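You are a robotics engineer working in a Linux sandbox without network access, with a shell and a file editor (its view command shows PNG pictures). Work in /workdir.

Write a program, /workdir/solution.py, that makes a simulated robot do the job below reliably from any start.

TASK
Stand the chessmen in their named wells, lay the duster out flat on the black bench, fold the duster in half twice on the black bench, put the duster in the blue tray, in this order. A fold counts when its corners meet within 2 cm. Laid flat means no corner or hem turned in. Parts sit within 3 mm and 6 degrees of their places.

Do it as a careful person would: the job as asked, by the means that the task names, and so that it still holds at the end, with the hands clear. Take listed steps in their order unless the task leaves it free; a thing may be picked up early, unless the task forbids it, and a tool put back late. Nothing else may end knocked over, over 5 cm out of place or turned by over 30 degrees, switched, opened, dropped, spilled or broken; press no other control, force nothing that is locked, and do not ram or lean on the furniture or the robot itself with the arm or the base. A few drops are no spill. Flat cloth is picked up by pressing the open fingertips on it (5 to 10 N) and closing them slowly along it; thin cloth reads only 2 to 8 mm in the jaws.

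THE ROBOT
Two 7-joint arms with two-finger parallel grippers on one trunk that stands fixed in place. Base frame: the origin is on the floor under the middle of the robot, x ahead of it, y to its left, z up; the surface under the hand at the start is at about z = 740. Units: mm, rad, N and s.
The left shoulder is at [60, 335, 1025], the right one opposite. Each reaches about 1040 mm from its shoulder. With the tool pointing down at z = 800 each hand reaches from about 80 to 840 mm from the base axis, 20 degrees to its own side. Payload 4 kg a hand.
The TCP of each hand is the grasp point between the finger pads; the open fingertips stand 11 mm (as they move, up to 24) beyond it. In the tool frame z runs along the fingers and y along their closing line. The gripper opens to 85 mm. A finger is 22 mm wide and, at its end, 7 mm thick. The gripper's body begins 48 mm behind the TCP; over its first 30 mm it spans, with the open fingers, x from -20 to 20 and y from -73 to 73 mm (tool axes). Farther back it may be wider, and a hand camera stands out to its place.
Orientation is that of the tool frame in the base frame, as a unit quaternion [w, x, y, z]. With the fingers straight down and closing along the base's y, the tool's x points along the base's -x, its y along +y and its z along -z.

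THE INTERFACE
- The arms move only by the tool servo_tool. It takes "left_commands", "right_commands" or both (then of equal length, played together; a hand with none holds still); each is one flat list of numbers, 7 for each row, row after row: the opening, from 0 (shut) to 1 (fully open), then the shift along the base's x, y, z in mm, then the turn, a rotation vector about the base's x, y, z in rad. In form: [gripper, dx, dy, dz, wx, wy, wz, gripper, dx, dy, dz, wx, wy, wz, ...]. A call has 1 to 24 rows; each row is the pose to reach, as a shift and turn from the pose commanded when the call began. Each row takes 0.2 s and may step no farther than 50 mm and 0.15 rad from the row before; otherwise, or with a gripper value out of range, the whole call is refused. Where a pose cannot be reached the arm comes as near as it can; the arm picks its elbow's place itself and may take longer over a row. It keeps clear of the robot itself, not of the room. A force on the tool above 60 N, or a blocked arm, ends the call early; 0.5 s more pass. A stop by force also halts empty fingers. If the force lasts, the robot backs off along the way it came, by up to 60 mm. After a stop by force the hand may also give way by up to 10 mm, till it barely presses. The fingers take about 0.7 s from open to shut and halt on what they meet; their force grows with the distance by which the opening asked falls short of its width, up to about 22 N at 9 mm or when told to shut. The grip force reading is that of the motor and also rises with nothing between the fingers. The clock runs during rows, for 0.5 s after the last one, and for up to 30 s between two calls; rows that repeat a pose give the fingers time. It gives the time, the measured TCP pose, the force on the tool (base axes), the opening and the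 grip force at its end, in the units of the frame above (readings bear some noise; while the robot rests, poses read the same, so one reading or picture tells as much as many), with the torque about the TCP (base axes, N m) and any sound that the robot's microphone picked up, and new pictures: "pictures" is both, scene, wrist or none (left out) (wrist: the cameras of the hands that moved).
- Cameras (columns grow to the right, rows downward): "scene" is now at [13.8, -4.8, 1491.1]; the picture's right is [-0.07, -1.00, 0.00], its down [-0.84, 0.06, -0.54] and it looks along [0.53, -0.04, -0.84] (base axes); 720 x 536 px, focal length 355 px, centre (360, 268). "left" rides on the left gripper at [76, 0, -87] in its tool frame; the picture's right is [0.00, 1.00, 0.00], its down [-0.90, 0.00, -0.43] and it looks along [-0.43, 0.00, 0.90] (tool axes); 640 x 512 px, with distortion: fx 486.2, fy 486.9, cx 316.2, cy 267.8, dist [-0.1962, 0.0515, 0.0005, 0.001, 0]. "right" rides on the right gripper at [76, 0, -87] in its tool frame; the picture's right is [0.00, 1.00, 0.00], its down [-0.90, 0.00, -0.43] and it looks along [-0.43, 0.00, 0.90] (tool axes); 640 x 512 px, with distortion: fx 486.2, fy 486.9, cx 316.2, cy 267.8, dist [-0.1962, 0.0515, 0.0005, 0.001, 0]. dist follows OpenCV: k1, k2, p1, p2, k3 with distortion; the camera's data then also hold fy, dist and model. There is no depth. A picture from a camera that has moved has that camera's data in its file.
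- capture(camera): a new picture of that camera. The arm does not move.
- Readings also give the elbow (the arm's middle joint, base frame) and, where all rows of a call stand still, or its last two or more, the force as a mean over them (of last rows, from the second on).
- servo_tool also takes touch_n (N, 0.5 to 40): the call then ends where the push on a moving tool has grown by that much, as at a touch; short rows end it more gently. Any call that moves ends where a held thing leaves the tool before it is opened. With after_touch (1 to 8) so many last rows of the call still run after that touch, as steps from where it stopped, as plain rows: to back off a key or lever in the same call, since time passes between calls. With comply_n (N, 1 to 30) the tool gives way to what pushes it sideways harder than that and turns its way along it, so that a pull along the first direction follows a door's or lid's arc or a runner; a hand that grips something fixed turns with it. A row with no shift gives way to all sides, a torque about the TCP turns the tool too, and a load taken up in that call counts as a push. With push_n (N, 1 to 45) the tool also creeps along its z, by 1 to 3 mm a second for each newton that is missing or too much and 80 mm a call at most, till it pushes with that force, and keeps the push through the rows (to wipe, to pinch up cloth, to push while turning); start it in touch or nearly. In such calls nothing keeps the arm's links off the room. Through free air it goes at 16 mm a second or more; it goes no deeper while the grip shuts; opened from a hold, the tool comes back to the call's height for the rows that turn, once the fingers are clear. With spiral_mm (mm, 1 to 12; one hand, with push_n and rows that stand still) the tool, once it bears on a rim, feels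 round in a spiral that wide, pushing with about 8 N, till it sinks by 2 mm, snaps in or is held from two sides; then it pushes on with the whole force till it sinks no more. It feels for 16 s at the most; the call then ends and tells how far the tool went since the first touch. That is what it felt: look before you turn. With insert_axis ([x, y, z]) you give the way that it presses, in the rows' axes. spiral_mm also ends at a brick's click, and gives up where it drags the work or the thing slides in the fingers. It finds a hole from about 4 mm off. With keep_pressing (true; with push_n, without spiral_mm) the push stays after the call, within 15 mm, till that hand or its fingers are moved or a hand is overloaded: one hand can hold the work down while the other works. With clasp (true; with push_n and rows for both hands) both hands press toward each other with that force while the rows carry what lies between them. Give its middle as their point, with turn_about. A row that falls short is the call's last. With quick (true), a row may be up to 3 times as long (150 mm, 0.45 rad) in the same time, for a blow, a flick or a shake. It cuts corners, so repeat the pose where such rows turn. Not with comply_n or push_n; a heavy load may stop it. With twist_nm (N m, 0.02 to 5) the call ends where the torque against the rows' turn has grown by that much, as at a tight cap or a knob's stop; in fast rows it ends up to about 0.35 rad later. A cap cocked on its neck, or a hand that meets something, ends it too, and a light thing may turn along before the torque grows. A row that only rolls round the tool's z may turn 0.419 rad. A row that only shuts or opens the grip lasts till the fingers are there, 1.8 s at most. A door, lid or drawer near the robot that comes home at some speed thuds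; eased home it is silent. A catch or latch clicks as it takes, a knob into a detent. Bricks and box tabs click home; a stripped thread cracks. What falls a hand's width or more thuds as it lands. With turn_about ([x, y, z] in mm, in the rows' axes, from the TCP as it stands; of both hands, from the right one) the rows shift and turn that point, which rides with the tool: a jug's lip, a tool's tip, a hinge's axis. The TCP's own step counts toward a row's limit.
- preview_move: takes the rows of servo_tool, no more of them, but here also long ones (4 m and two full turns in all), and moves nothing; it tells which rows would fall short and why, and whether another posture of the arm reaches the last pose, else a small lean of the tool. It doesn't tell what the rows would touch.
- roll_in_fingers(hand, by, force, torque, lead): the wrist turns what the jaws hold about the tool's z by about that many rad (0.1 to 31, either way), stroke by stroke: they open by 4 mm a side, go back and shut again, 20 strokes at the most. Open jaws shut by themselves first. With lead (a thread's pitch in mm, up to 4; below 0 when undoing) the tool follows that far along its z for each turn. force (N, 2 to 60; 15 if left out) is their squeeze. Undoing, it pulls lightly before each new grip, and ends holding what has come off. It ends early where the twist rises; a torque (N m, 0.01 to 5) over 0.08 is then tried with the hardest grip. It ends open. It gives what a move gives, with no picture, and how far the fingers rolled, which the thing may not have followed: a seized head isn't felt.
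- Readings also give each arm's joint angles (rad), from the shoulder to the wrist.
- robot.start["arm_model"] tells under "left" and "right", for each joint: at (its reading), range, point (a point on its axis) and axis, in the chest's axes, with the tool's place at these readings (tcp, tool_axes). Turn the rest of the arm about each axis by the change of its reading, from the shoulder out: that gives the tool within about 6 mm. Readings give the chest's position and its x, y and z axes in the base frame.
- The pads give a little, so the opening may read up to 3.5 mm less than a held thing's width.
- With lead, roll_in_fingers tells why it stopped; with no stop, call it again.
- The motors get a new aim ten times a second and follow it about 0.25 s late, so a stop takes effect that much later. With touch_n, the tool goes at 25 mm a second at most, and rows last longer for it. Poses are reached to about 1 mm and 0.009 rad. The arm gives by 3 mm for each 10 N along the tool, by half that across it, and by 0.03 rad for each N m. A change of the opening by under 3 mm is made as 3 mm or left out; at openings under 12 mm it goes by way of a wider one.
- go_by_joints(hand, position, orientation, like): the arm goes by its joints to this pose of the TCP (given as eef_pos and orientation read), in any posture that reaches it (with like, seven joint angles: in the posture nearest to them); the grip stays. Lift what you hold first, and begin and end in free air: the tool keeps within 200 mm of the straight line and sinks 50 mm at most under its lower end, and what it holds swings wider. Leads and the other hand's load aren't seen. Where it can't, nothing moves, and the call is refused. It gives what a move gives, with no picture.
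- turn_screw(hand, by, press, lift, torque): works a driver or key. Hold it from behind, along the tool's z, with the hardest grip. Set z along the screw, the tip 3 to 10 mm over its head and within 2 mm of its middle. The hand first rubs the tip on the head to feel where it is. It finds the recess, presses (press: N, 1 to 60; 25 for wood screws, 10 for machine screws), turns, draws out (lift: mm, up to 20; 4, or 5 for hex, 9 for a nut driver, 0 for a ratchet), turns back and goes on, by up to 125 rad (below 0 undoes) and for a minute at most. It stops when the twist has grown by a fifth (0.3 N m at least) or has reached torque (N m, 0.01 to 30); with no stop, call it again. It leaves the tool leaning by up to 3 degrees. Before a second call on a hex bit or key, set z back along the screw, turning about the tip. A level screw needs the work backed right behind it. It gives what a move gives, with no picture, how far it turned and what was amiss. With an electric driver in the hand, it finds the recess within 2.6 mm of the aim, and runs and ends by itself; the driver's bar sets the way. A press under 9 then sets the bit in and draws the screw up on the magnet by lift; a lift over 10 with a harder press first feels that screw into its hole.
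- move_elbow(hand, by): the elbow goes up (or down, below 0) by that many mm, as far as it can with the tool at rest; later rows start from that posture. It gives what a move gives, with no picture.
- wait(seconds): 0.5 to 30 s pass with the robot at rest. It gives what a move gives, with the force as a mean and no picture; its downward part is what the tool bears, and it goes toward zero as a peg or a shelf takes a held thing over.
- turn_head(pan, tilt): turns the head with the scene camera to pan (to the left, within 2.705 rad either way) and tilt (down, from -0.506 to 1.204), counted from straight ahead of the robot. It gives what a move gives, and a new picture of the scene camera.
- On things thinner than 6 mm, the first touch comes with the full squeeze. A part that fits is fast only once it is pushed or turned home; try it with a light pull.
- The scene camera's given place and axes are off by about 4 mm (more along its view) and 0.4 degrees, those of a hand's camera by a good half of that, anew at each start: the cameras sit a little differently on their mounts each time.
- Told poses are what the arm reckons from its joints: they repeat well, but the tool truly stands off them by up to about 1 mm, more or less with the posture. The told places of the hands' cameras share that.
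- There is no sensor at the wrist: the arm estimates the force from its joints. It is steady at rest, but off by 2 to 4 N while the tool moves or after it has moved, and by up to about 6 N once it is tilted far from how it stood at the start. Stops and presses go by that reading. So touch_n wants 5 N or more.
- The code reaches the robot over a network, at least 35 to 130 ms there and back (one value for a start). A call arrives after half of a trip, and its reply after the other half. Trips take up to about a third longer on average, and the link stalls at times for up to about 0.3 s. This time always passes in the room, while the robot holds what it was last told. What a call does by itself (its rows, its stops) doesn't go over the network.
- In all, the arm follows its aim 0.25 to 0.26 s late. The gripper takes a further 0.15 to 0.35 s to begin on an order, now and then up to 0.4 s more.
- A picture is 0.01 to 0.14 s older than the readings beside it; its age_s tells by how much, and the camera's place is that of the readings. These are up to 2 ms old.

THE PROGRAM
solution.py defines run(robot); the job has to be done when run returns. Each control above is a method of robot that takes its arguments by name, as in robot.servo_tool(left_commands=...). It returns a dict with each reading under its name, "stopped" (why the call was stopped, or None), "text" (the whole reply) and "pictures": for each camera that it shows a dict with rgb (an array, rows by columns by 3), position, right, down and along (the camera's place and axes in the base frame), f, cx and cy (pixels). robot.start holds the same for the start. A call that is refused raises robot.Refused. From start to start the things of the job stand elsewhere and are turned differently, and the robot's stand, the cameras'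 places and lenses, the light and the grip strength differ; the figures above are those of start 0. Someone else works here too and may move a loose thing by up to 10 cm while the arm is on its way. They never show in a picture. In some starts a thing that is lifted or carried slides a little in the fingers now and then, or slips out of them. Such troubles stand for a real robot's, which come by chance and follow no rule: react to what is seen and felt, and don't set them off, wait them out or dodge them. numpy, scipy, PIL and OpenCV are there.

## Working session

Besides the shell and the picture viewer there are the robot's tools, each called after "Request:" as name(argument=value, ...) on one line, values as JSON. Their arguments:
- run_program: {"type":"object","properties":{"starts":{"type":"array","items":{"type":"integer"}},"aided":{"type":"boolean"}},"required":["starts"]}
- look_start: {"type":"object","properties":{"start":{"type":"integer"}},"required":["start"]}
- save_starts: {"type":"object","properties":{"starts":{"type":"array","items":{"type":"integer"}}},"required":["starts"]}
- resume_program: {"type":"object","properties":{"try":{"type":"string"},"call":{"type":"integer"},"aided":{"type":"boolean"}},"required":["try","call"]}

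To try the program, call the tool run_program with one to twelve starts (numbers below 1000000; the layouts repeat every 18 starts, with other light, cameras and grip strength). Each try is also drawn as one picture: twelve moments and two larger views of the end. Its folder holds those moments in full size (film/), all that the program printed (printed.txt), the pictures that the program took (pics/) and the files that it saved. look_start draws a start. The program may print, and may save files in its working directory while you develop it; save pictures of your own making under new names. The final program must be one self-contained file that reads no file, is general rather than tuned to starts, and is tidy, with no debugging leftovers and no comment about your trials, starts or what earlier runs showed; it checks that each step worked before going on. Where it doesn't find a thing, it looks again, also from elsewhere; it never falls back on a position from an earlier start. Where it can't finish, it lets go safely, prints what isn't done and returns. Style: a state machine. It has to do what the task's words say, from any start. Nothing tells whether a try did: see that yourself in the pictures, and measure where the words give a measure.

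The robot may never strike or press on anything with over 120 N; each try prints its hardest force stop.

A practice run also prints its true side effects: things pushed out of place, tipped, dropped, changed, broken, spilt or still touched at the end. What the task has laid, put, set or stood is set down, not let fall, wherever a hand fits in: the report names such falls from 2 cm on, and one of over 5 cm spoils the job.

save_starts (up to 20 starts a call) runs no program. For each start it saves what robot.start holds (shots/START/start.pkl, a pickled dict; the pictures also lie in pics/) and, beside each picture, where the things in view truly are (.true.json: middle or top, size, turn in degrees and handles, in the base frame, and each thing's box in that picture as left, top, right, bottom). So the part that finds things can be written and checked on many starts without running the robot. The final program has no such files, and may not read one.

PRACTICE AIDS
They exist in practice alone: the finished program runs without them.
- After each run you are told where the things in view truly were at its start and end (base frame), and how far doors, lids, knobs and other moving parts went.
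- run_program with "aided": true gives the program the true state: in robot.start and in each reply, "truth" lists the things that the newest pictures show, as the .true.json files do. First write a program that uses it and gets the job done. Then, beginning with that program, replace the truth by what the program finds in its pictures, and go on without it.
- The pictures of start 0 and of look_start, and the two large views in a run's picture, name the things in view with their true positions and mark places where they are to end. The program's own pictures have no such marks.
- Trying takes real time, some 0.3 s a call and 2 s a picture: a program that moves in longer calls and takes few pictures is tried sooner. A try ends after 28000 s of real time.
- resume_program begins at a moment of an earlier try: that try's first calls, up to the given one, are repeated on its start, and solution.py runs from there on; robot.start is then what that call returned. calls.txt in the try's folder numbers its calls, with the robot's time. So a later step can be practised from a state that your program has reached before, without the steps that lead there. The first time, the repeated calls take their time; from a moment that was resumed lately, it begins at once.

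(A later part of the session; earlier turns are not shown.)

Request:
run_program(starts=[54,39,76,78,66,55,56,41,44,82,49,35], aided=true)

```text
start 54: the program ran to its end; ended at 1534 s after 800 calls; force stops 0; side effects: none; picture: runs/063_start54/film.png
truly, at the start (base frame, mm): cream show stand middle [578.0, 133.0, 752.0], turned -101.0 degrees; red bishop middle [254.0, 95.0, 771.0], turned 151.0 degrees; red queen middle [478.0, 412.0, 779.0], turned -168.0 degrees; red king middle [399.0, 151.0, 786.0], turned -99.0 degrees; red bishop middle [278.0, 225.0, 771.0], turned 125.0 degrees; red rook middle [261.0, 289.0, 766.0], turned 33.0 degrees; red knight middle [399.0, 244.0, 769.0], turned 15.0 degrees; red knight middle [331.0, 353.0, 769.0], turned 3.0 degrees; red rook middle [292.0, 162.0, 766.0], turned -24.0 degrees; duster middle [494.0, -67.0, 764.0], its own corners [[536.0, -87.0, 740.0], [518.0, -163.0, 741.0], [410.0, -84.0, 743.0], [529.0, 5.0, 741.0]], 20% lying open; black bench top [610.0, -70.0, 740.0], turned -90.0 degrees; tray top [440.0, -430.0, 744.0], turned -90.0 degrees; blue tray middle [440.0, -430.0, 751.0], turned -90.0 degrees
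truly, at the end (base frame, mm): cream show stand middle [578.0, 133.0, 752.0], turned -101.0 degrees; red bishop middle [628.0, 199.0, 787.0], turned 154.0 degrees; red queen middle [618.0, 151.0, 795.0], turned -164.0 degrees; red king middle [609.0, 101.0, 802.0], turned -101.0 degrees; red bishop middle [598.0, 53.0, 787.0], turned 129.0 degrees; red rook middle [544.0, 63.0, 782.0], turned -11.0 degrees; red knight middle [554.0, 111.0, 785.0], turned -100.0 degrees; red knight middle [563.0, 161.0, 785.0], turned -102.0 degrees; red rook middle [573.0, 210.0, 782.0], turned -10.0 degrees; duster middle [464.0, -115.0, 748.0], its own corners [[423.0, -24.0, 745.0], [433.0, -50.0, 743.0], [419.0, -43.0, 741.0], [416.0, -56.0, 751.0]], 26% lying open; black bench top [610.0, -70.0, 740.0], turned -90.0 degrees; tray top [440.0, -430.0, 744.0], turned -90.0 degrees; blue tray middle [440.0, -430.0, 751.0], turned -90.0 degrees
seated 8 False duster False gap 33.3 t 1534.0 rt 2908.42

start 39: the program ran to its end; ended at 931 s after 520 calls; force stops 0; side effects: none; picture: runs/063_start39/film.png
truly, at the start (base frame, mm): cream show stand middle [526.0, 182.0, 752.0], turned 116.0 degrees; red bishop middle [283.0, 411.0, 771.0], turned -146.0 degrees; red queen middle [254.0, 169.0, 779.0], turned 90.0 degrees; red king middle [259.0, 304.0, 786.0], turned -106.0 degrees; red bishop middle [434.0, 387.0, 771.0], turned 100.0 degrees; red rook middle [515.0, 352.0, 766.0], turned -65.0 degrees; red knight middle [367.0, 273.0, 769.0], turned 167.0 degrees; red knight middle [385.0, 163.0, 769.0], turned 168.0 degrees; red rook middle [312.0, 143.0, 766.0], turned -15.0 degrees; duster middle [504.0, 5.0, 761.0], its own corners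 [[557.0, -25.0, 746.0], [511.0, -87.0, 741.0], [451.0, -9.0, 741.0], [544.0, 91.0, 766.0]], 20% lying open; black bench top [610.0, -20.0, 740.0], turned -90.0 degrees; tray top [440.0, -380.0, 744.0], turned -90.0 degrees; blue tray middle [440.0, -380.0, 751.0], turned -90.0 degrees
truly, at the end (base frame, mm): cream show stand middle [526.0, 182.0, 752.0], turned 116.0 degrees; red bishop middle [461.0, 234.0, 787.0], turned -149.0 degrees; red queen middle [505.0, 143.0, 795.0], turned 86.0 degrees; red king middle [483.0, 189.0, 802.0], turned -65.0 degrees; red bishop middle [527.0, 99.0, 787.0], turned 96.0 degrees; red rook middle [578.0, 124.0, 782.0], turned -64.0 degrees; red knight middle [555.0, 170.0, 785.0], turned 116.0 degrees; red knight middle [533.0, 214.0, 785.0], turned 116.0 degrees; red rook middle [512.0, 258.0, 782.0], turned 26.0 degrees; duster middle [435.0, -376.0, 747.0], its own corners [[368.0, -303.0, 753.0], [370.0, -309.0, 745.0], [369.0, -303.0, 746.0], [366.0, -309.0, 753.0]], 26% lying open; black bench top [610.0, -20.0, 740.0], turned -90.0 degrees; tray top [440.0, -380.0, 744.0], turned -90.0 degrees; blue tray middle [440.0, -380.0, 751.0], turned -90.0 degrees
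seated 8 True duster True gap 10.2 t 930.6 rt 1618.39

start 76: the program ran to its end; ended at 906 s after 538 calls; force stops 0; side effects: none; picture: runs/063_start76/film.png
truly, at the start (base frame, mm): cream show stand middle [535.0, 201.0, 752.0], turned -177.0 degrees; red bishop middle [250.0, 284.0, 771.0], turned 117.0 degrees; red queen middle [307.0, 286.0, 779.0], turned 48.0 degrees; red king middle [329.0, 574.0, 786.0], turned 127.0 degrees; red bishop middle [506.0, 364.0, 771.0], turned -146.0 degrees; red rook middle [487.0, 435.0, 766.0], turned -99.0 degrees; red knight middle [277.0, 188.0, 769.0], turned 129.0 degrees; red knight middle [354.0, 371.0, 769.0], turned 151.0 degrees; red rook middle [406.0, 438.0, 766.0], turned -169.0 degrees; duster middle [468.0, 36.0, 764.0], its own corners [[527.0, 18.0, 741.0], [520.0, -66.0, 741.0], [404.0, 53.0, 775.0], [442.0, 133.0, 773.0]], 20% lying open; black bench top [610.0, 30.0, 740.0], turned -90.0 degrees; tray top [440.0, -330.0, 744.0], turned -90.0 degrees; blue tray middle [440.0, -330.0, 751.0], turned -90.0 degrees; leaflet middle [833.0, 266.0, 873.0], turned -104.0 degrees
truly, at the end (base frame, mm): cream show stand middle [535.0, 201.0, 752.0], turned -177.0 degrees; red bishop middle [462.0, 161.0, 787.0], turned 120.0 degrees; red queen middle [562.0, 167.0, 795.0], turned 51.0 degrees; red king middle [512.0, 164.0, 802.0], turned -177.0 degrees; red bishop middle [612.0, 168.0, 787.0], turned -143.0 degrees; red rook middle [459.0, 218.0, 782.0], turned -88.0 degrees; red knight middle [509.0, 220.0, 785.0], turned -177.0 degrees; red knight middle [558.0, 223.0, 785.0], turned -177.0 degrees; red rook middle [609.0, 224.0, 782.0], turned -176.0 degrees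; duster middle [437.0, -324.0, 747.0], its own corners [[373.0, -248.0, 746.0], [373.0, -254.0, 745.0], [370.0, -251.0, 746.0], [369.0, -253.0, 746.0]], 26% lying open; black bench top [610.0, 30.0, 740.0], turned -90.0 degrees; tray top [440.0, -330.0, 744.0], turned -90.0 degrees; blue tray middle [440.0, -330.0, 751.0], turned -90.0 degrees
seated 8 True duster True gap 6.4 t 905.6 rt 1658.11

start 78: the program ran to its end; ended at 1470 s after 780 calls; force stops 0; side effects: none; picture: runs/063_start78/film.png
truly, at the start (base frame, mm): cream show stand middle [560.0, 172.0, 752.0], turned 115.0 degrees; red bishop middle [257.0, 188.0, 771.0], turned 44.0 degrees; red queen middle [363.0, 167.0, 779.0], turned 93.0 degrees; red king middle [336.0, 313.0, 786.0], turned 35.0 degrees; red bishop middle [569.0, 348.0, 771.0], turned 135.0 degrees; red rook middle [309.0, 187.0, 766.0], turned -81.0 degrees; red knight middle [268.0, 401.0, 769.0], turned -132.0 degrees; red knight middle [338.0, 413.0, 769.0], turned 145.0 degrees; red rook middle [329.0, 238.0, 766.0], turned 69.0 degrees; duster middle [456.0, -26.0, 761.0], its own corners [[508.0, -32.0, 745.0], [493.0, -114.0, 747.0], [409.0, -62.0, 741.0], [438.0, 87.0, 741.0]], 22% lying open; black bench top [610.0, -70.0, 740.0], turned -90.0 degrees; tray top [440.0, -430.0, 744.0], turned -90.0 degrees; leaflet middle [862.0, 139.0, 873.0], turned -95.0 degrees
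truly, at the end (base frame, mm): cream show stand middle [561.0, 172.0, 752.0], turned 115.0 degrees; red bishop middle [497.0, 224.0, 787.0], turned 98.0 degrees; red queen middle [539.0, 135.0, 795.0], turned 88.0 degrees; red king middle [518.0, 179.0, 802.0], turned 120.0 degrees; red bishop middle [559.0, 89.0, 787.0], turned 130.0 degrees; red rook middle [610.0, 112.0, 782.0], turned -64.0 degrees; red knight middle [568.0, 204.0, 785.0], turned 115.0 degrees; red knight middle [588.0, 159.0, 785.0], turned 115.0 degrees; red rook middle [547.0, 249.0, 782.0], turned 114.0 degrees; duster middle [446.0, -86.0, 742.0], its own corners [[283.0, -113.0, 741.0], [287.0, -115.0, 748.0], [574.0, -191.0, 742.0], [570.0, -188.0, 741.0]], 52% lying open; black bench top [610.0, -70.0, 740.0], turned -90.0 degrees; tray top [440.0, -430.0, 744.0], turned -90.0 degrees; blue tray middle [440.0, -430.0, 751.0], turned -90.0 degrees
seated 8 False duster False gap 301.27 t 1470.1 rt 2619.24

start 66: the program ran to its end; ended at 1447 s after 784 calls; force stops 0; side effects: none; picture: runs/063_start66/film.png
truly, at the start (base frame, mm): cream show stand middle [579.0, 94.0, 752.0], turned -93.0 degrees; red bishop middle [474.0, 187.0, 771.0], turned 140.0 degrees; red queen middle [228.0, 49.0, 779.0], turned -117.0 degrees; red king middle [453.0, 397.0, 786.0], turned 126.0 degrees; red bishop middle [343.0, 261.0, 771.0], turned 80.0 degrees; red rook middle [374.0, 327.0, 766.0], turned -65.0 degrees; red knight middle [344.0, 208.0, 769.0], turned -31.0 degrees; red knight middle [529.0, 311.0, 769.0], turned 59.0 degrees; red rook middle [307.0, 127.0, 766.0], turned -114.0 degrees; duster middle [454.0, -61.0, 758.0], its own corners [[496.0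, -96.0, 745.0], [467.0, -171.0, 741.0], [392.0, -89.0, 741.0], [484.0, 34.0, 756.0]], 25% lying open; black bench top [610.0, -70.0, 740.0], turned -90.0 degrees; tray top [440.0, -430.0, 744.0], turned -90.0 degrees; blue tray middle [440.0, -430.0, 751.0], turned -90.0 degrees; leaflet middle [810.0, 145.0, 873.0], turned -106.0 degrees
truly, at the end (base frame, mm): cream show stand middle [579.0, 94.0, 752.0], turned -93.0 degrees; red bishop middle [619.0, 167.0, 787.0], turned 137.0 degrees; red queen middle [617.0, 116.0, 795.0], turned -119.0 degrees; red king middle [614.0, 67.0, 802.0], turned 85.0 degrees; red bishop middle [610.0, 16.0, 787.0], turned 77.0 degrees; red rook middle [563.0, 170.0, 782.0], turned -93.0 degrees; red knight middle [560.0, 119.0, 785.0], turned -94.0 degrees; red knight middle [557.0, 69.0, 785.0], turned -93.0 degrees; red rook middle [555.0, 20.0, 782.0], turned -93.0 degrees; duster middle [558.0, -167.0, 755.0], its own corners [[620.0, -93.0, 750.0], [545.0, -102.0, 741.0], [481.0, -172.0, 741.0], [469.0, -173.0, 741.0]], 23% lying open; black bench top [610.0, -70.0, 740.0], turned -90.0 degrees; tray top [426.0, -432.0, 744.0], turned -89.0 degrees; blue tray middle [426.0, -432.0, 751.0], turned -89.0 degrees
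seated 8 False duster False gap 171.12 t 1446.6 rt 2413.76

start 55: the program ran to its end; ended at 981 s after 560 calls; force stops 0; side effects: none; picture: runs/063_start55/film.png
truly, at the start (base frame, mm): cream show stand middle [482.0, 428.0, 752.0], turned 83.0 degrees; red bishop middle [292.0, 301.0, 771.0], turned -70.0 degrees; red queen middle [327.0, 248.0, 779.0], turned 150.0 degrees; red king middle [288.0, 354.0, 786.0], turned 15.0 degrees; red bishop middle [328.0, 465.0, 771.0], turned -138.0 degrees; red rook middle [274.0, 466.0, 766.0], turned -160.0 degrees; red knight middle [235.0, 94.0, 769.0], turned -56.0 degrees; red knight middle [518.0, 254.0, 769.0], turned 76.0 degrees; red rook middle [632.0, 320.0, 766.0], turned 74.0 degrees; duster middle [472.0, 161.0, 765.0], its own corners [[542.0, 131.0, 753.0], [495.0, 74.0, 741.0], [407.0, 148.0, 741.0], [489.0, 262.0, 747.0]], 23% lying open; black bench top [610.0, 80.0, 740.0], turned -90.0 degrees; tray top [440.0, -280.0, 744.0], turned -90.0 degrees; blue tray middle [440.0, -280.0, 751.0], turned -90.0 degrees; leaflet middle [797.0, 399.0, 873.0], turned -81.0 degrees
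truly, at the end (base frame, mm): cream show stand middle [482.0, 428.0, 752.0], turned 83.0 degrees; red bishop middle [456.0, 507.0, 787.0], turned -62.0 degrees; red queen middle [444.0, 408.0, 795.0], turned 158.0 degrees; red king middle [449.0, 457.0, 802.0], turned 82.0 degrees; red bishop middle [437.0, 358.0, 787.0], turned -115.0 degrees; red rook middle [492.0, 350.0, 782.0], turned 172.0 degrees; red knight middle [499.0, 401.0, 785.0], turned 82.0 degrees; red knight middle [505.0, 451.0, 785.0], turned 82.0 degrees; red rook middle [511.0, 500.0, 782.0], turned 84.0 degrees; duster middle [437.0, -272.0, 747.0], its own corners [[368.0, -199.0, 749.0], [369.0, -204.0, 746.0], [372.0, -199.0, 746.0], [374.0, -202.0, 745.0]], 26% lying open; black bench top [610.0, 80.0, 740.0], turned -90.0 degrees; tray top [440.0, -280.0, 744.0], turned -90.0 degrees; blue tray middle [440.0, -280.0, 751.0], turned -90.0 degrees
seated 8 True duster True gap 7.81 t 980.6 rt 1688.79

start 56: the program ran to its end; ended at 962 s after 530 calls; force stops 0; side effects: none; picture: runs/063_start56/film.png
truly, at the start (base frame, mm): cream show stand middle [536.0, 348.0, 752.0], turned -153.0 degrees; red bishop middle [384.0, 375.0, 771.0], turned -88.0 degrees; red queen middle [285.0, 439.0, 779.0], turned -148.0 degrees; red king middle [308.0, 561.0, 786.0], turned -20.0 degrees; red bishop middle [270.0, 332.0, 771.0], turned 26.0 degrees; red rook middle [381.0, 543.0, 766.0], turned 86.0 degrees; red knight middle [494.0, 529.0, 769.0], turned -169.0 degrees; red knight middle [326.0, 343.0, 769.0], turned 58.0 degrees; red rook middle [386.0, 286.0, 766.0], turned -3.0 degrees; duster middle [566.0, 137.0, 760.0], its own corners [[603.0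, 106.0, 741.0], [564.0, 43.0, 741.0], [525.0, 126.0, 773.0], [602.0, 208.0, 741.0]], 22% lying open; tray top [440.0, -280.0, 744.0], turned -90.0 degrees; blue tray middle [440.0, -280.0, 751.0], turned -90.0 degrees
truly, at the end (base frame, mm): cream show stand middle [536.0, 348.0, 752.0], turned -153.0 degrees; red bishop middle [619.0, 351.0, 787.0], turned -91.0 degrees; red queen middle [576.0, 328.0, 795.0], turned -150.0 degrees; red king middle [531.0, 305.0, 802.0], turned 27.0 degrees; red bishop middle [487.0, 282.0, 787.0], turned 23.0 degrees; red rook middle [461.0, 332.0, 782.0], turned 118.0 degrees; red knight middle [504.0, 354.0, 785.0], turned -153.0 degrees; red knight middle [549.0, 377.0, 785.0], turned -153.0 degrees; red rook middle [594.0, 401.0, 782.0], turned 26.0 degrees; duster middle [437.0, -274.0, 747.0], its own corners [[370.0, -200.0, 746.0], [371.0, -202.0, 748.0], [371.0, -199.0, 750.0], [373.0, -206.0, 745.0]], 26% lying open; black bench top [610.0, 80.0, 740.0], turned -90.0 degrees; tray top [440.0, -280.0, 744.0], turned -90.0 degrees; blue tray middle [440.0, -280.0, 751.0], turned -90.0 degrees
seated 8 True duster True gap 8.83 t 962.3 rt 1767.26

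start 41: the program ran to its end; ended at 1419 s after 755 calls; force stops 0; side effects: none; picture: runs/063_start41/film.png
truly, at the start (base frame, mm): cream show stand middle [583.0, 339.0, 752.0], turned 147.0 degrees; red bishop middle [361.0, 284.0, 771.0], turned 24.0 degrees; red queen middle [422.0, 173.0, 779.0], turned -86.0 degrees; red king middle [338.0, 146.0, 786.0], turned 42.0 degrees; red bishop middle [381.0, 434.0, 771.0], turned 147.0 degrees; red rook middle [358.0, 227.0, 766.0], turned 179.0 degrees; red knight middle [590.0, 150.0, 769.0], turned 57.0 degrees; red knight middle [511.0, 178.0, 769.0], turned 179.0 degrees; red rook middle [309.0, 203.0, 766.0], turned -95.0 degrees; duster middle [538.0, 21.0, 757.0], its own corners [[605.0, -20.0, 750.0], [531.0, -88.0, 741.0], [475.0, 25.0, 741.0], [574.0, 108.0, 741.0]], 22% lying open; black bench top [660.0, -20.0, 740.0], turned -90.0 degrees; tray top [490.0, -380.0, 744.0], turned -90.0 degrees; blue tray middle [490.0, -380.0, 751.0], turned -90.0 degrees
truly, at the end (base frame, mm): cream show stand middle [583.0, 339.0, 752.0], turned 147.0 degrees; red bishop middle [501.0, 350.0, 787.0], turned 21.0 degrees; red queen middle [585.0, 296.0, 795.0], turned -90.0 degrees; red king middle [542.0, 322.0, 802.0], turned -31.0 degrees; red bishop middle [627.0, 268.0, 787.0], turned 143.0 degrees; red rook middle [657.0, 316.0, 782.0], turned 148.0 degrees; red knight middle [573.0, 370.0, 785.0], turned 147.0 degrees; red knight middle [615.0, 343.0, 785.0], turned 147.0 degrees; red rook middle [531.0, 396.0, 782.0], turned -122.0 degrees; duster middle [482.0, -49.0, 741.0], its own corners [[633.0, -192.0, 741.0], [625.0, 100.0, 741.0], [335.0, 93.0, 743.0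], [348.0, -189.0, 753.0]], 99% lying open; black bench top [660.0, -20.0, 740.0], turned -90.0 degrees; tray top [490.0, -380.0, 744.0], turned -90.0 degrees; blue tray middle [490.0, -380.0, 751.0], turned -90.0 degrees
seated 8 False duster False gap 412.35 t 1419.0 rt 2499.07

start 44: the program ran to its end; ended at 1497 s after 797 calls; force stops 0; side effects: none; picture: runs/063_start44/film.png
truly, at the start (base frame, mm): cream show stand middle [599.0, 198.0, 752.0], turned -81.0 degrees; red bishop middle [391.0, 152.0, 771.0], turned -45.0 degrees; red queen middle [434.0, 259.0, 779.0], turned 155.0 degrees; red king middle [576.0, 386.0, 786.0], turned -28.0 degrees; red bishop middle [486.0, 199.0, 771.0], turned 180.0 degrees; red rook middle [346.0, 59.0, 766.0], turned -90.0 degrees; red knight middle [425.0, 537.0, 769.0], turned -39.0 degrees; red knight middle [359.0, 333.0, 769.0], turned 166.0 degrees; red rook middle [402.0, 410.0, 766.0], turned 26.0 degrees; duster middle [653.0, 36.0, 763.0], its own corners [[681.0, 6.0, 744.0], [651.0, -48.0, 741.0], [597.0, 9.0, 741.0], [680.0, 145.0, 760.0]], 18% lying open; black bench top [710.0, -20.0, 740.0], turned -90.0 degrees; tray top [540.0, -380.0, 744.0], turned -90.0 degrees; blue tray middle [540.0, -380.0, 751.0], turned -90.0 degrees; leaflet middle [909.0, 181.0, 873.0], turned -98.0 degrees
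truly, at the end (base frame, mm): cream show stand middle [599.0, 198.0, 752.0], turned -81.0 degrees; red bishop middle [646.0, 130.0, 787.0], turned -51.0 degrees; red queen middle [630.0, 229.0, 795.0], turned 149.0 degrees; red king middle [638.0, 179.0, 802.0], turned -81.0 degrees; red bishop middle [623.0, 278.0, 787.0], turned 174.0 degrees; red rook middle [591.0, 120.0, 782.0], turned -82.0 degrees; red knight middle [574.0, 219.0, 785.0], turned -81.0 degrees; red knight middle [583.0, 169.0, 785.0], turned -81.0 degrees; red rook middle [567.0, 269.0, 782.0], turned 10.0 degrees; duster middle [597.0, -76.0, 743.0], its own corners [[443.0, 47.0, 741.0], [730.0, 81.0, 741.0], [652.0, -194.0, 741.0], [479.0, -235.0, 741.0]], 86% lying open; black bench top [710.0, -20.0, 740.0], turned -90.0 degrees; tray top [540.0, -380.0, 744.0], turned -90.0 degrees; blue tray middle [540.0, -380.0, 751.0], turned -90.0 degrees
seated 8 False duster False gap 403.56 t 1497.3 rt 2770.06

start 82: the program ran to its end; ended at 1012 s after 588 calls; force stops 0; side effects: none; picture: runs/063_start82/film.png
truly, at the start (base frame, mm): cream show stand middle [645.0, 318.0, 752.0], turned 180.0 degrees; red bishop middle [412.0, 392.0, 771.0], turned 2.0 degrees; red queen middle [506.0, 383.0, 779.0], turned 70.0 degrees; red king middle [460.0, 197.0, 786.0], turned 65.0 degrees; red bishop middle [368.0, 519.0, 771.0], turned 100.0 degrees; red rook middle [705.0, 491.0, 766.0], turned 147.0 degrees; red knight middle [600.0, 443.0, 769.0], turned -2.0 degrees; red knight middle [356.0, 406.0, 769.0], turned 142.0 degrees; red rook middle [438.0, 316.0, 766.0], turned -98.0 degrees; duster middle [616.0, 141.0, 761.0], its own corners [[672.0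, 88.0, 743.0], [597.0, 54.0, 741.0], [575.0, 158.0, 761.0], [673.0, 214.0, 741.0]], 20% lying open; black bench top [710.0, 30.0, 740.0], turned -90.0 degrees; tray top [540.0, -330.0, 744.0], turned -90.0 degrees
truly, at the end (base frame, mm): cream show stand middle [645.0, 318.0, 752.0], turned 180.0 degrees; red bishop middle [720.0, 281.0, 787.0], turned 1.0 degrees; red queen middle [670.0, 282.0, 795.0], turned 70.0 degrees; red king middle [620.0, 282.0, 802.0], turned 9.0 degrees; red bishop middle [570.0, 283.0, 787.0], turned 100.0 degrees; red rook middle [570.0, 338.0, 782.0], turned -178.0 degrees; red knight middle [618.0, 339.0, 785.0], turned 180.0 degrees; red knight middle [669.0, 338.0, 785.0], turned 180.0 degrees; red rook middle [721.0, 338.0, 782.0], turned -91.0 degrees; duster middle [535.0, -325.0, 747.0], its own corners [[478.0, -248.0, 746.0], [469.0, -252.0, 747.0], [468.0, -256.0, 748.0], [467.0, -256.0, 749.0]], 26% lying open; black bench top [710.0, 30.0, 740.0], turned -90.0 degrees; tray top [540.0, -330.0, 744.0], turned -90.0 degrees; blue tray middle [540.0, -330.0, 751.0], turned -90.0 degrees
seated 8 True duster True gap 13.93 t 1012.0 rt 1637.06

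start 49: the program ran to its end; ended at 948 s after 532 calls; force stops 0; side effects: none; picture: runs/063_start49/film.png
truly, at the start (base frame, mm): cream show stand middle [572.0, 228.0, 752.0], turned 57.0 degrees; red bishop middle [320.0, 225.0, 771.0], turned -64.0 degrees; red queen middle [406.0, 294.0, 779.0], turned 115.0 degrees; red king middle [475.0, 495.0, 786.0], turned -113.0 degrees; red bishop middle [355.0, 356.0, 771.0], turned -10.0 degrees; red rook middle [350.0, 403.0, 766.0], turned 174.0 degrees; red knight middle [329.0, 545.0, 769.0], turned -161.0 degrees; red knight middle [347.0, 292.0, 769.0], turned 105.0 degrees; red rook middle [386.0, 226.0, 766.0], turned 137.0 degrees; duster middle [521.0, 106.0, 767.0], its own corners [[562.0, 75.0, 741.0], [521.0, 3.0, 741.0], [476.0, 95.0, 741.0], [539.0, 209.0, 765.0]], 21% lying open; black bench top [660.0, 30.0, 740.0], turned -90.0 degrees; tray top [490.0, -330.0, 744.0], turned -90.0 degrees; blue tray middle [490.0, -330.0, 751.0], turned -90.0 degrees
truly, at the end (base frame, mm): cream show stand middle [572.0, 228.0, 752.0], turned 57.0 degrees; red bishop middle [584.0, 311.0, 787.0], turned -67.0 degrees; red queen middle [529.0, 226.0, 795.0], turned 112.0 degrees; red king middle [556.0, 269.0, 802.0], turned -124.0 degrees; red bishop middle [501.0, 185.0, 787.0], turned -13.0 degrees; red rook middle [631.0, 280.0, 782.0], turned 145.0 degrees; red knight middle [603.0, 238.0, 785.0], turned 57.0 degrees; red knight middle [576.0, 197.0, 785.0], turned 57.0 degrees; red rook middle [548.0, 154.0, 782.0], turned 147.0 degrees; duster middle [488.0, -335.0, 747.0], its own corners [[422.0, -404.0, 747.0], [420.0, -401.0, 746.0], [422.0, -410.0, 746.0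], [426.0, -404.0, 745.0]], 26% lying open; black bench top [660.0, 30.0, 740.0], turned -90.0 degrees; tray top [490.0, -330.0, 744.0], turned -90.0 degrees; blue tray middle [490.0, -330.0, 751.0], turned -90.0 degrees
seated 8 True duster True gap 9.22 t 948.4 rt 1565.34

start 35: the program ran to its end; ended at 811 s after 470 calls; force stops 0; side effects: none; picture: runs/063_start35/film.png
truly, at the start (base frame, mm): cream show stand middle [558.0, 264.0, 752.0], turned 64.0 degrees; red bishop middle [245.0, 50.0, 771.0], turned -20.0 degrees; red queen middle [409.0, 178.0, 779.0], turned 27.0 degrees; red king middle [257.0, 345.0, 786.0], turned -88.0 degrees; red bishop middle [251.0, 146.0, 771.0], turned -18.0 degrees; red rook middle [396.0, 340.0, 766.0], turned 89.0 degrees; red knight middle [416.0, 510.0, 769.0], turned -160.0 degrees; red knight middle [316.0, 186.0, 769.0], turned -77.0 degrees; red rook middle [331.0, 261.0, 766.0], turned -5.0 degrees; duster middle [528.0, -4.0, 758.0], its own corners [[571.0, -22.0, 751.0], [547.0, -86.0, 741.0], [485.0, -35.0, 743.0], [552.0, 101.0, 741.0]], 23% lying open; black bench top [610.0, -20.0, 740.0], turned -90.0 degrees; tray top [440.0, -380.0, 744.0], turned -90.0 degrees; leaflet middle [788.0, 285.0, 873.0], turned -90.0 degrees; blue tray middle [440.0, -380.0, 751.0], turned -90.0 degrees
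truly, at the end (base frame, mm): cream show stand middle [558.0, 264.0, 752.0], turned 64.0 degrees; red bishop middle [557.0, 347.0, 787.0], turned -15.0 degrees; red queen middle [515.0, 257.0, 795.0], turned 32.0 degrees; red king middle [536.0, 302.0, 802.0], turned -116.0 degrees; red bishop middle [494.0, 212.0, 787.0], turned -13.0 degrees; red rook middle [544.0, 188.0, 782.0], turned 64.0 degrees; red knight middle [566.0, 235.0, 785.0], turned 65.0 degrees; red knight middle [587.0, 280.0, 785.0], turned 65.0 degrees; red rook middle [608.0, 323.0, 782.0], turned -24.0 degrees; duster middle [438.0, -383.0, 747.0], its own corners [[371.0, -451.0, 759.0], [373.0, -454.0, 745.0], [372.0, -458.0, 746.0], [368.0, -451.0, 746.0]], 25% lying open; black bench top [610.0, -20.0, 740.0], turned -90.0 degrees; tray top [440.0, -380.0, 744.0], turned -90.0 degrees; blue tray middle [440.0, -380.0, 751.0], turned -90.0 degrees
seated 8 True duster True gap 14.8 t 811.2 rt 1386.69
```

```bash
cd /workdir && python3 dev/brief.py 063 3000 | cut -c1-1500
```

```text
start35 21 find@301 21 cc- 39 37 cc+ 55 HC- 101u1.2 CC- 102u0.9 F1(13)u0.6 F2(18)u0.9 TRAY(15)u0.9
start39 18 22 find@331 23 c- 49 cc- 42 42 CH+ 74 CC- 98 CC- 102u0.8 F1(6)u0.7 F2(12)u0.5 SQ(10)u0.7 TRAY(10)u0.6
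start41 20 find@276 20 cc- 38 36 HC+ 36 35 cc+ 48 48 CC- 95 CC- 101u1.9 CC- 100 CC- 101u1.8 CC- 101u1.8 CC- 99 CC- 101u1.7 CC- 103u1.4 CC- 101u1.7 CC- 104u1.3 CC- 102u1.5 CC- 103u1.4 CC- 103u1.5 CC- 100 CC- 102u1.7
start44 17 33 find@331 33 c- 38 cc- 81 CC+ 90 CC- 100 CC+ 101u0.7 F1(6)u0.7 F2 !second_fold:arch could not be gripped 440! find@763 38 c- 31 cc- 29 27 c- 45 CH+ 98 CC+ 100 CC- 94 CC+ 102u0.4 F1(6)u0.4 F2(24) c- 42 CC-
start49 20 34 find@343 34 cc- 43 42 HC+ 53 53 CC- 97 CC- 97 CC- 103u0.9 F1(5)u0.5 F2(19)u0.5 TRAY(9)u0.5
start54 19 23 find@337 23 c- 32 c- 36 cc+ 26 25 c- 25 c- 24 c+ 32 cc- 35 33 cc+ 62 cc- 81 CC+ 82 cc- 80 CC+ 82 CC- 78 77 CC+ 98 HC- 97 CC- 103u0.9 F1(41)u0.8 F2(33)u1.8
start55 21 find@295 21 cc- 41 41 cc+ 64 CC+ 92 CC- 99 CC+ 100 cc- 100u1.8 CC- 104u0.6 F1(5)u0.4 F2(12)u0.5 TRAY(8)u0.4
start56 20 find@273 20 c+ 25 cc- 35 31 cc- 86 CC+ 102u0.9 F1(7)u1.2 CC- 103u0.8 F1(6)u0.7 F2(15)u0.6 SQ(9)u0.5 TRAY(9)u0.4
start66 24 !carry:knight has slipped 139! !take:knight is not in the fingers 162! 24 find@450 24 cc- 39 37 cc+ 48 cc- 73 73 CH+ 97 CC- 102u0.8 F1(9)u0.5 F2(22)u1.1 SQ(13)u1.0 TRAY(14)u1.2 TRAY(15)u1.1 TRAY !put_in_tray:hands cannot take the duster where it lies 635! find@1122 25u1.0 TRAY !put_in_tray:hands cannot take the duster where it lies 656! find@1170 25u1.1 TRAY !put_in_tray:hands cannot take the duster where it lies 676! find@1214 25u1.1 TRAY(55) mv 22 c- 24 c-
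start76 18 22 find@317 23 c- 37 cc- 40 cc+ 48 48 CC- 96 CC- 102u0.7 F1(5)u0.6 F2(14)u0.6 SQ(7)u0.5 TRAY(6)u0.5
start78 20 !carry:l; the commanded pose is now the measured one 58! find@313 20 cc- 30 29 c+ 33 cc- 62 61 CH+ 94 CC- 97 CC+ 103u0.7 F1(4)u0.6 F2 !second_fold:arch could not be gripped 488! find@865 28 c+ 46 cc- 50 50 c+ 43 c+ 54 cc- 97 CC- 100 CC- 101u1.4 CC- 101u1.1 CC- 103u0.6 F1
start82 !clear_stand:right : out of reach 27! 18 find@322 18 c- 43 cc- 49 48 CC+ 55 55 cc- 62 61 CC+ 100 CC- 96 CC+ 103u0.9 F1(6)u0.5 F2(16)u1.0 TRAY(14)u1.0
```

```bash
cd /workdir && grep -H SETBACK runs/063_*/log.txt | cut -c1-250; cat src/m_clothjob.py | wc -l
```

```text
runs/063_start44/log.txt:SETBACK Setback('the arch could not be gripped') t 760.1 call 440
runs/063_start66/log.txt:SETBACK Setback('the knight has slipped') t 207.1 call 139
runs/063_start66/log.txt:SETBACK Setback('the knight is not in the fingers') t 259.6 call 162
runs/063_start66/log.txt:SETBACK Setback('the hands cannot take the duster where it lies') t 1122.5 call 635
runs/063_start66/log.txt:SETBACK Setback('the hands cannot take the duster where it lies') t 1169.8 call 656
runs/063_start66/log.txt:SETBACK Setback('the hands cannot take the duster where it lies') t 1213.8 call 676
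runs/063_start78/log.txt:SETBACK Setback('the left hand did not arrive: stopped in row 7 (left hand): the held thing left the tool; the commanded pose is now the measured one') t 111.7 call 58
runs/063_start78/log.txt:SETBACK Setback('the arch could not be gripped') t 862.3 call 488
runs/063_start82/log.txt:SETBACK Setback('the right hand did not arrive: out of reach') t 63.1 call 27
886
```

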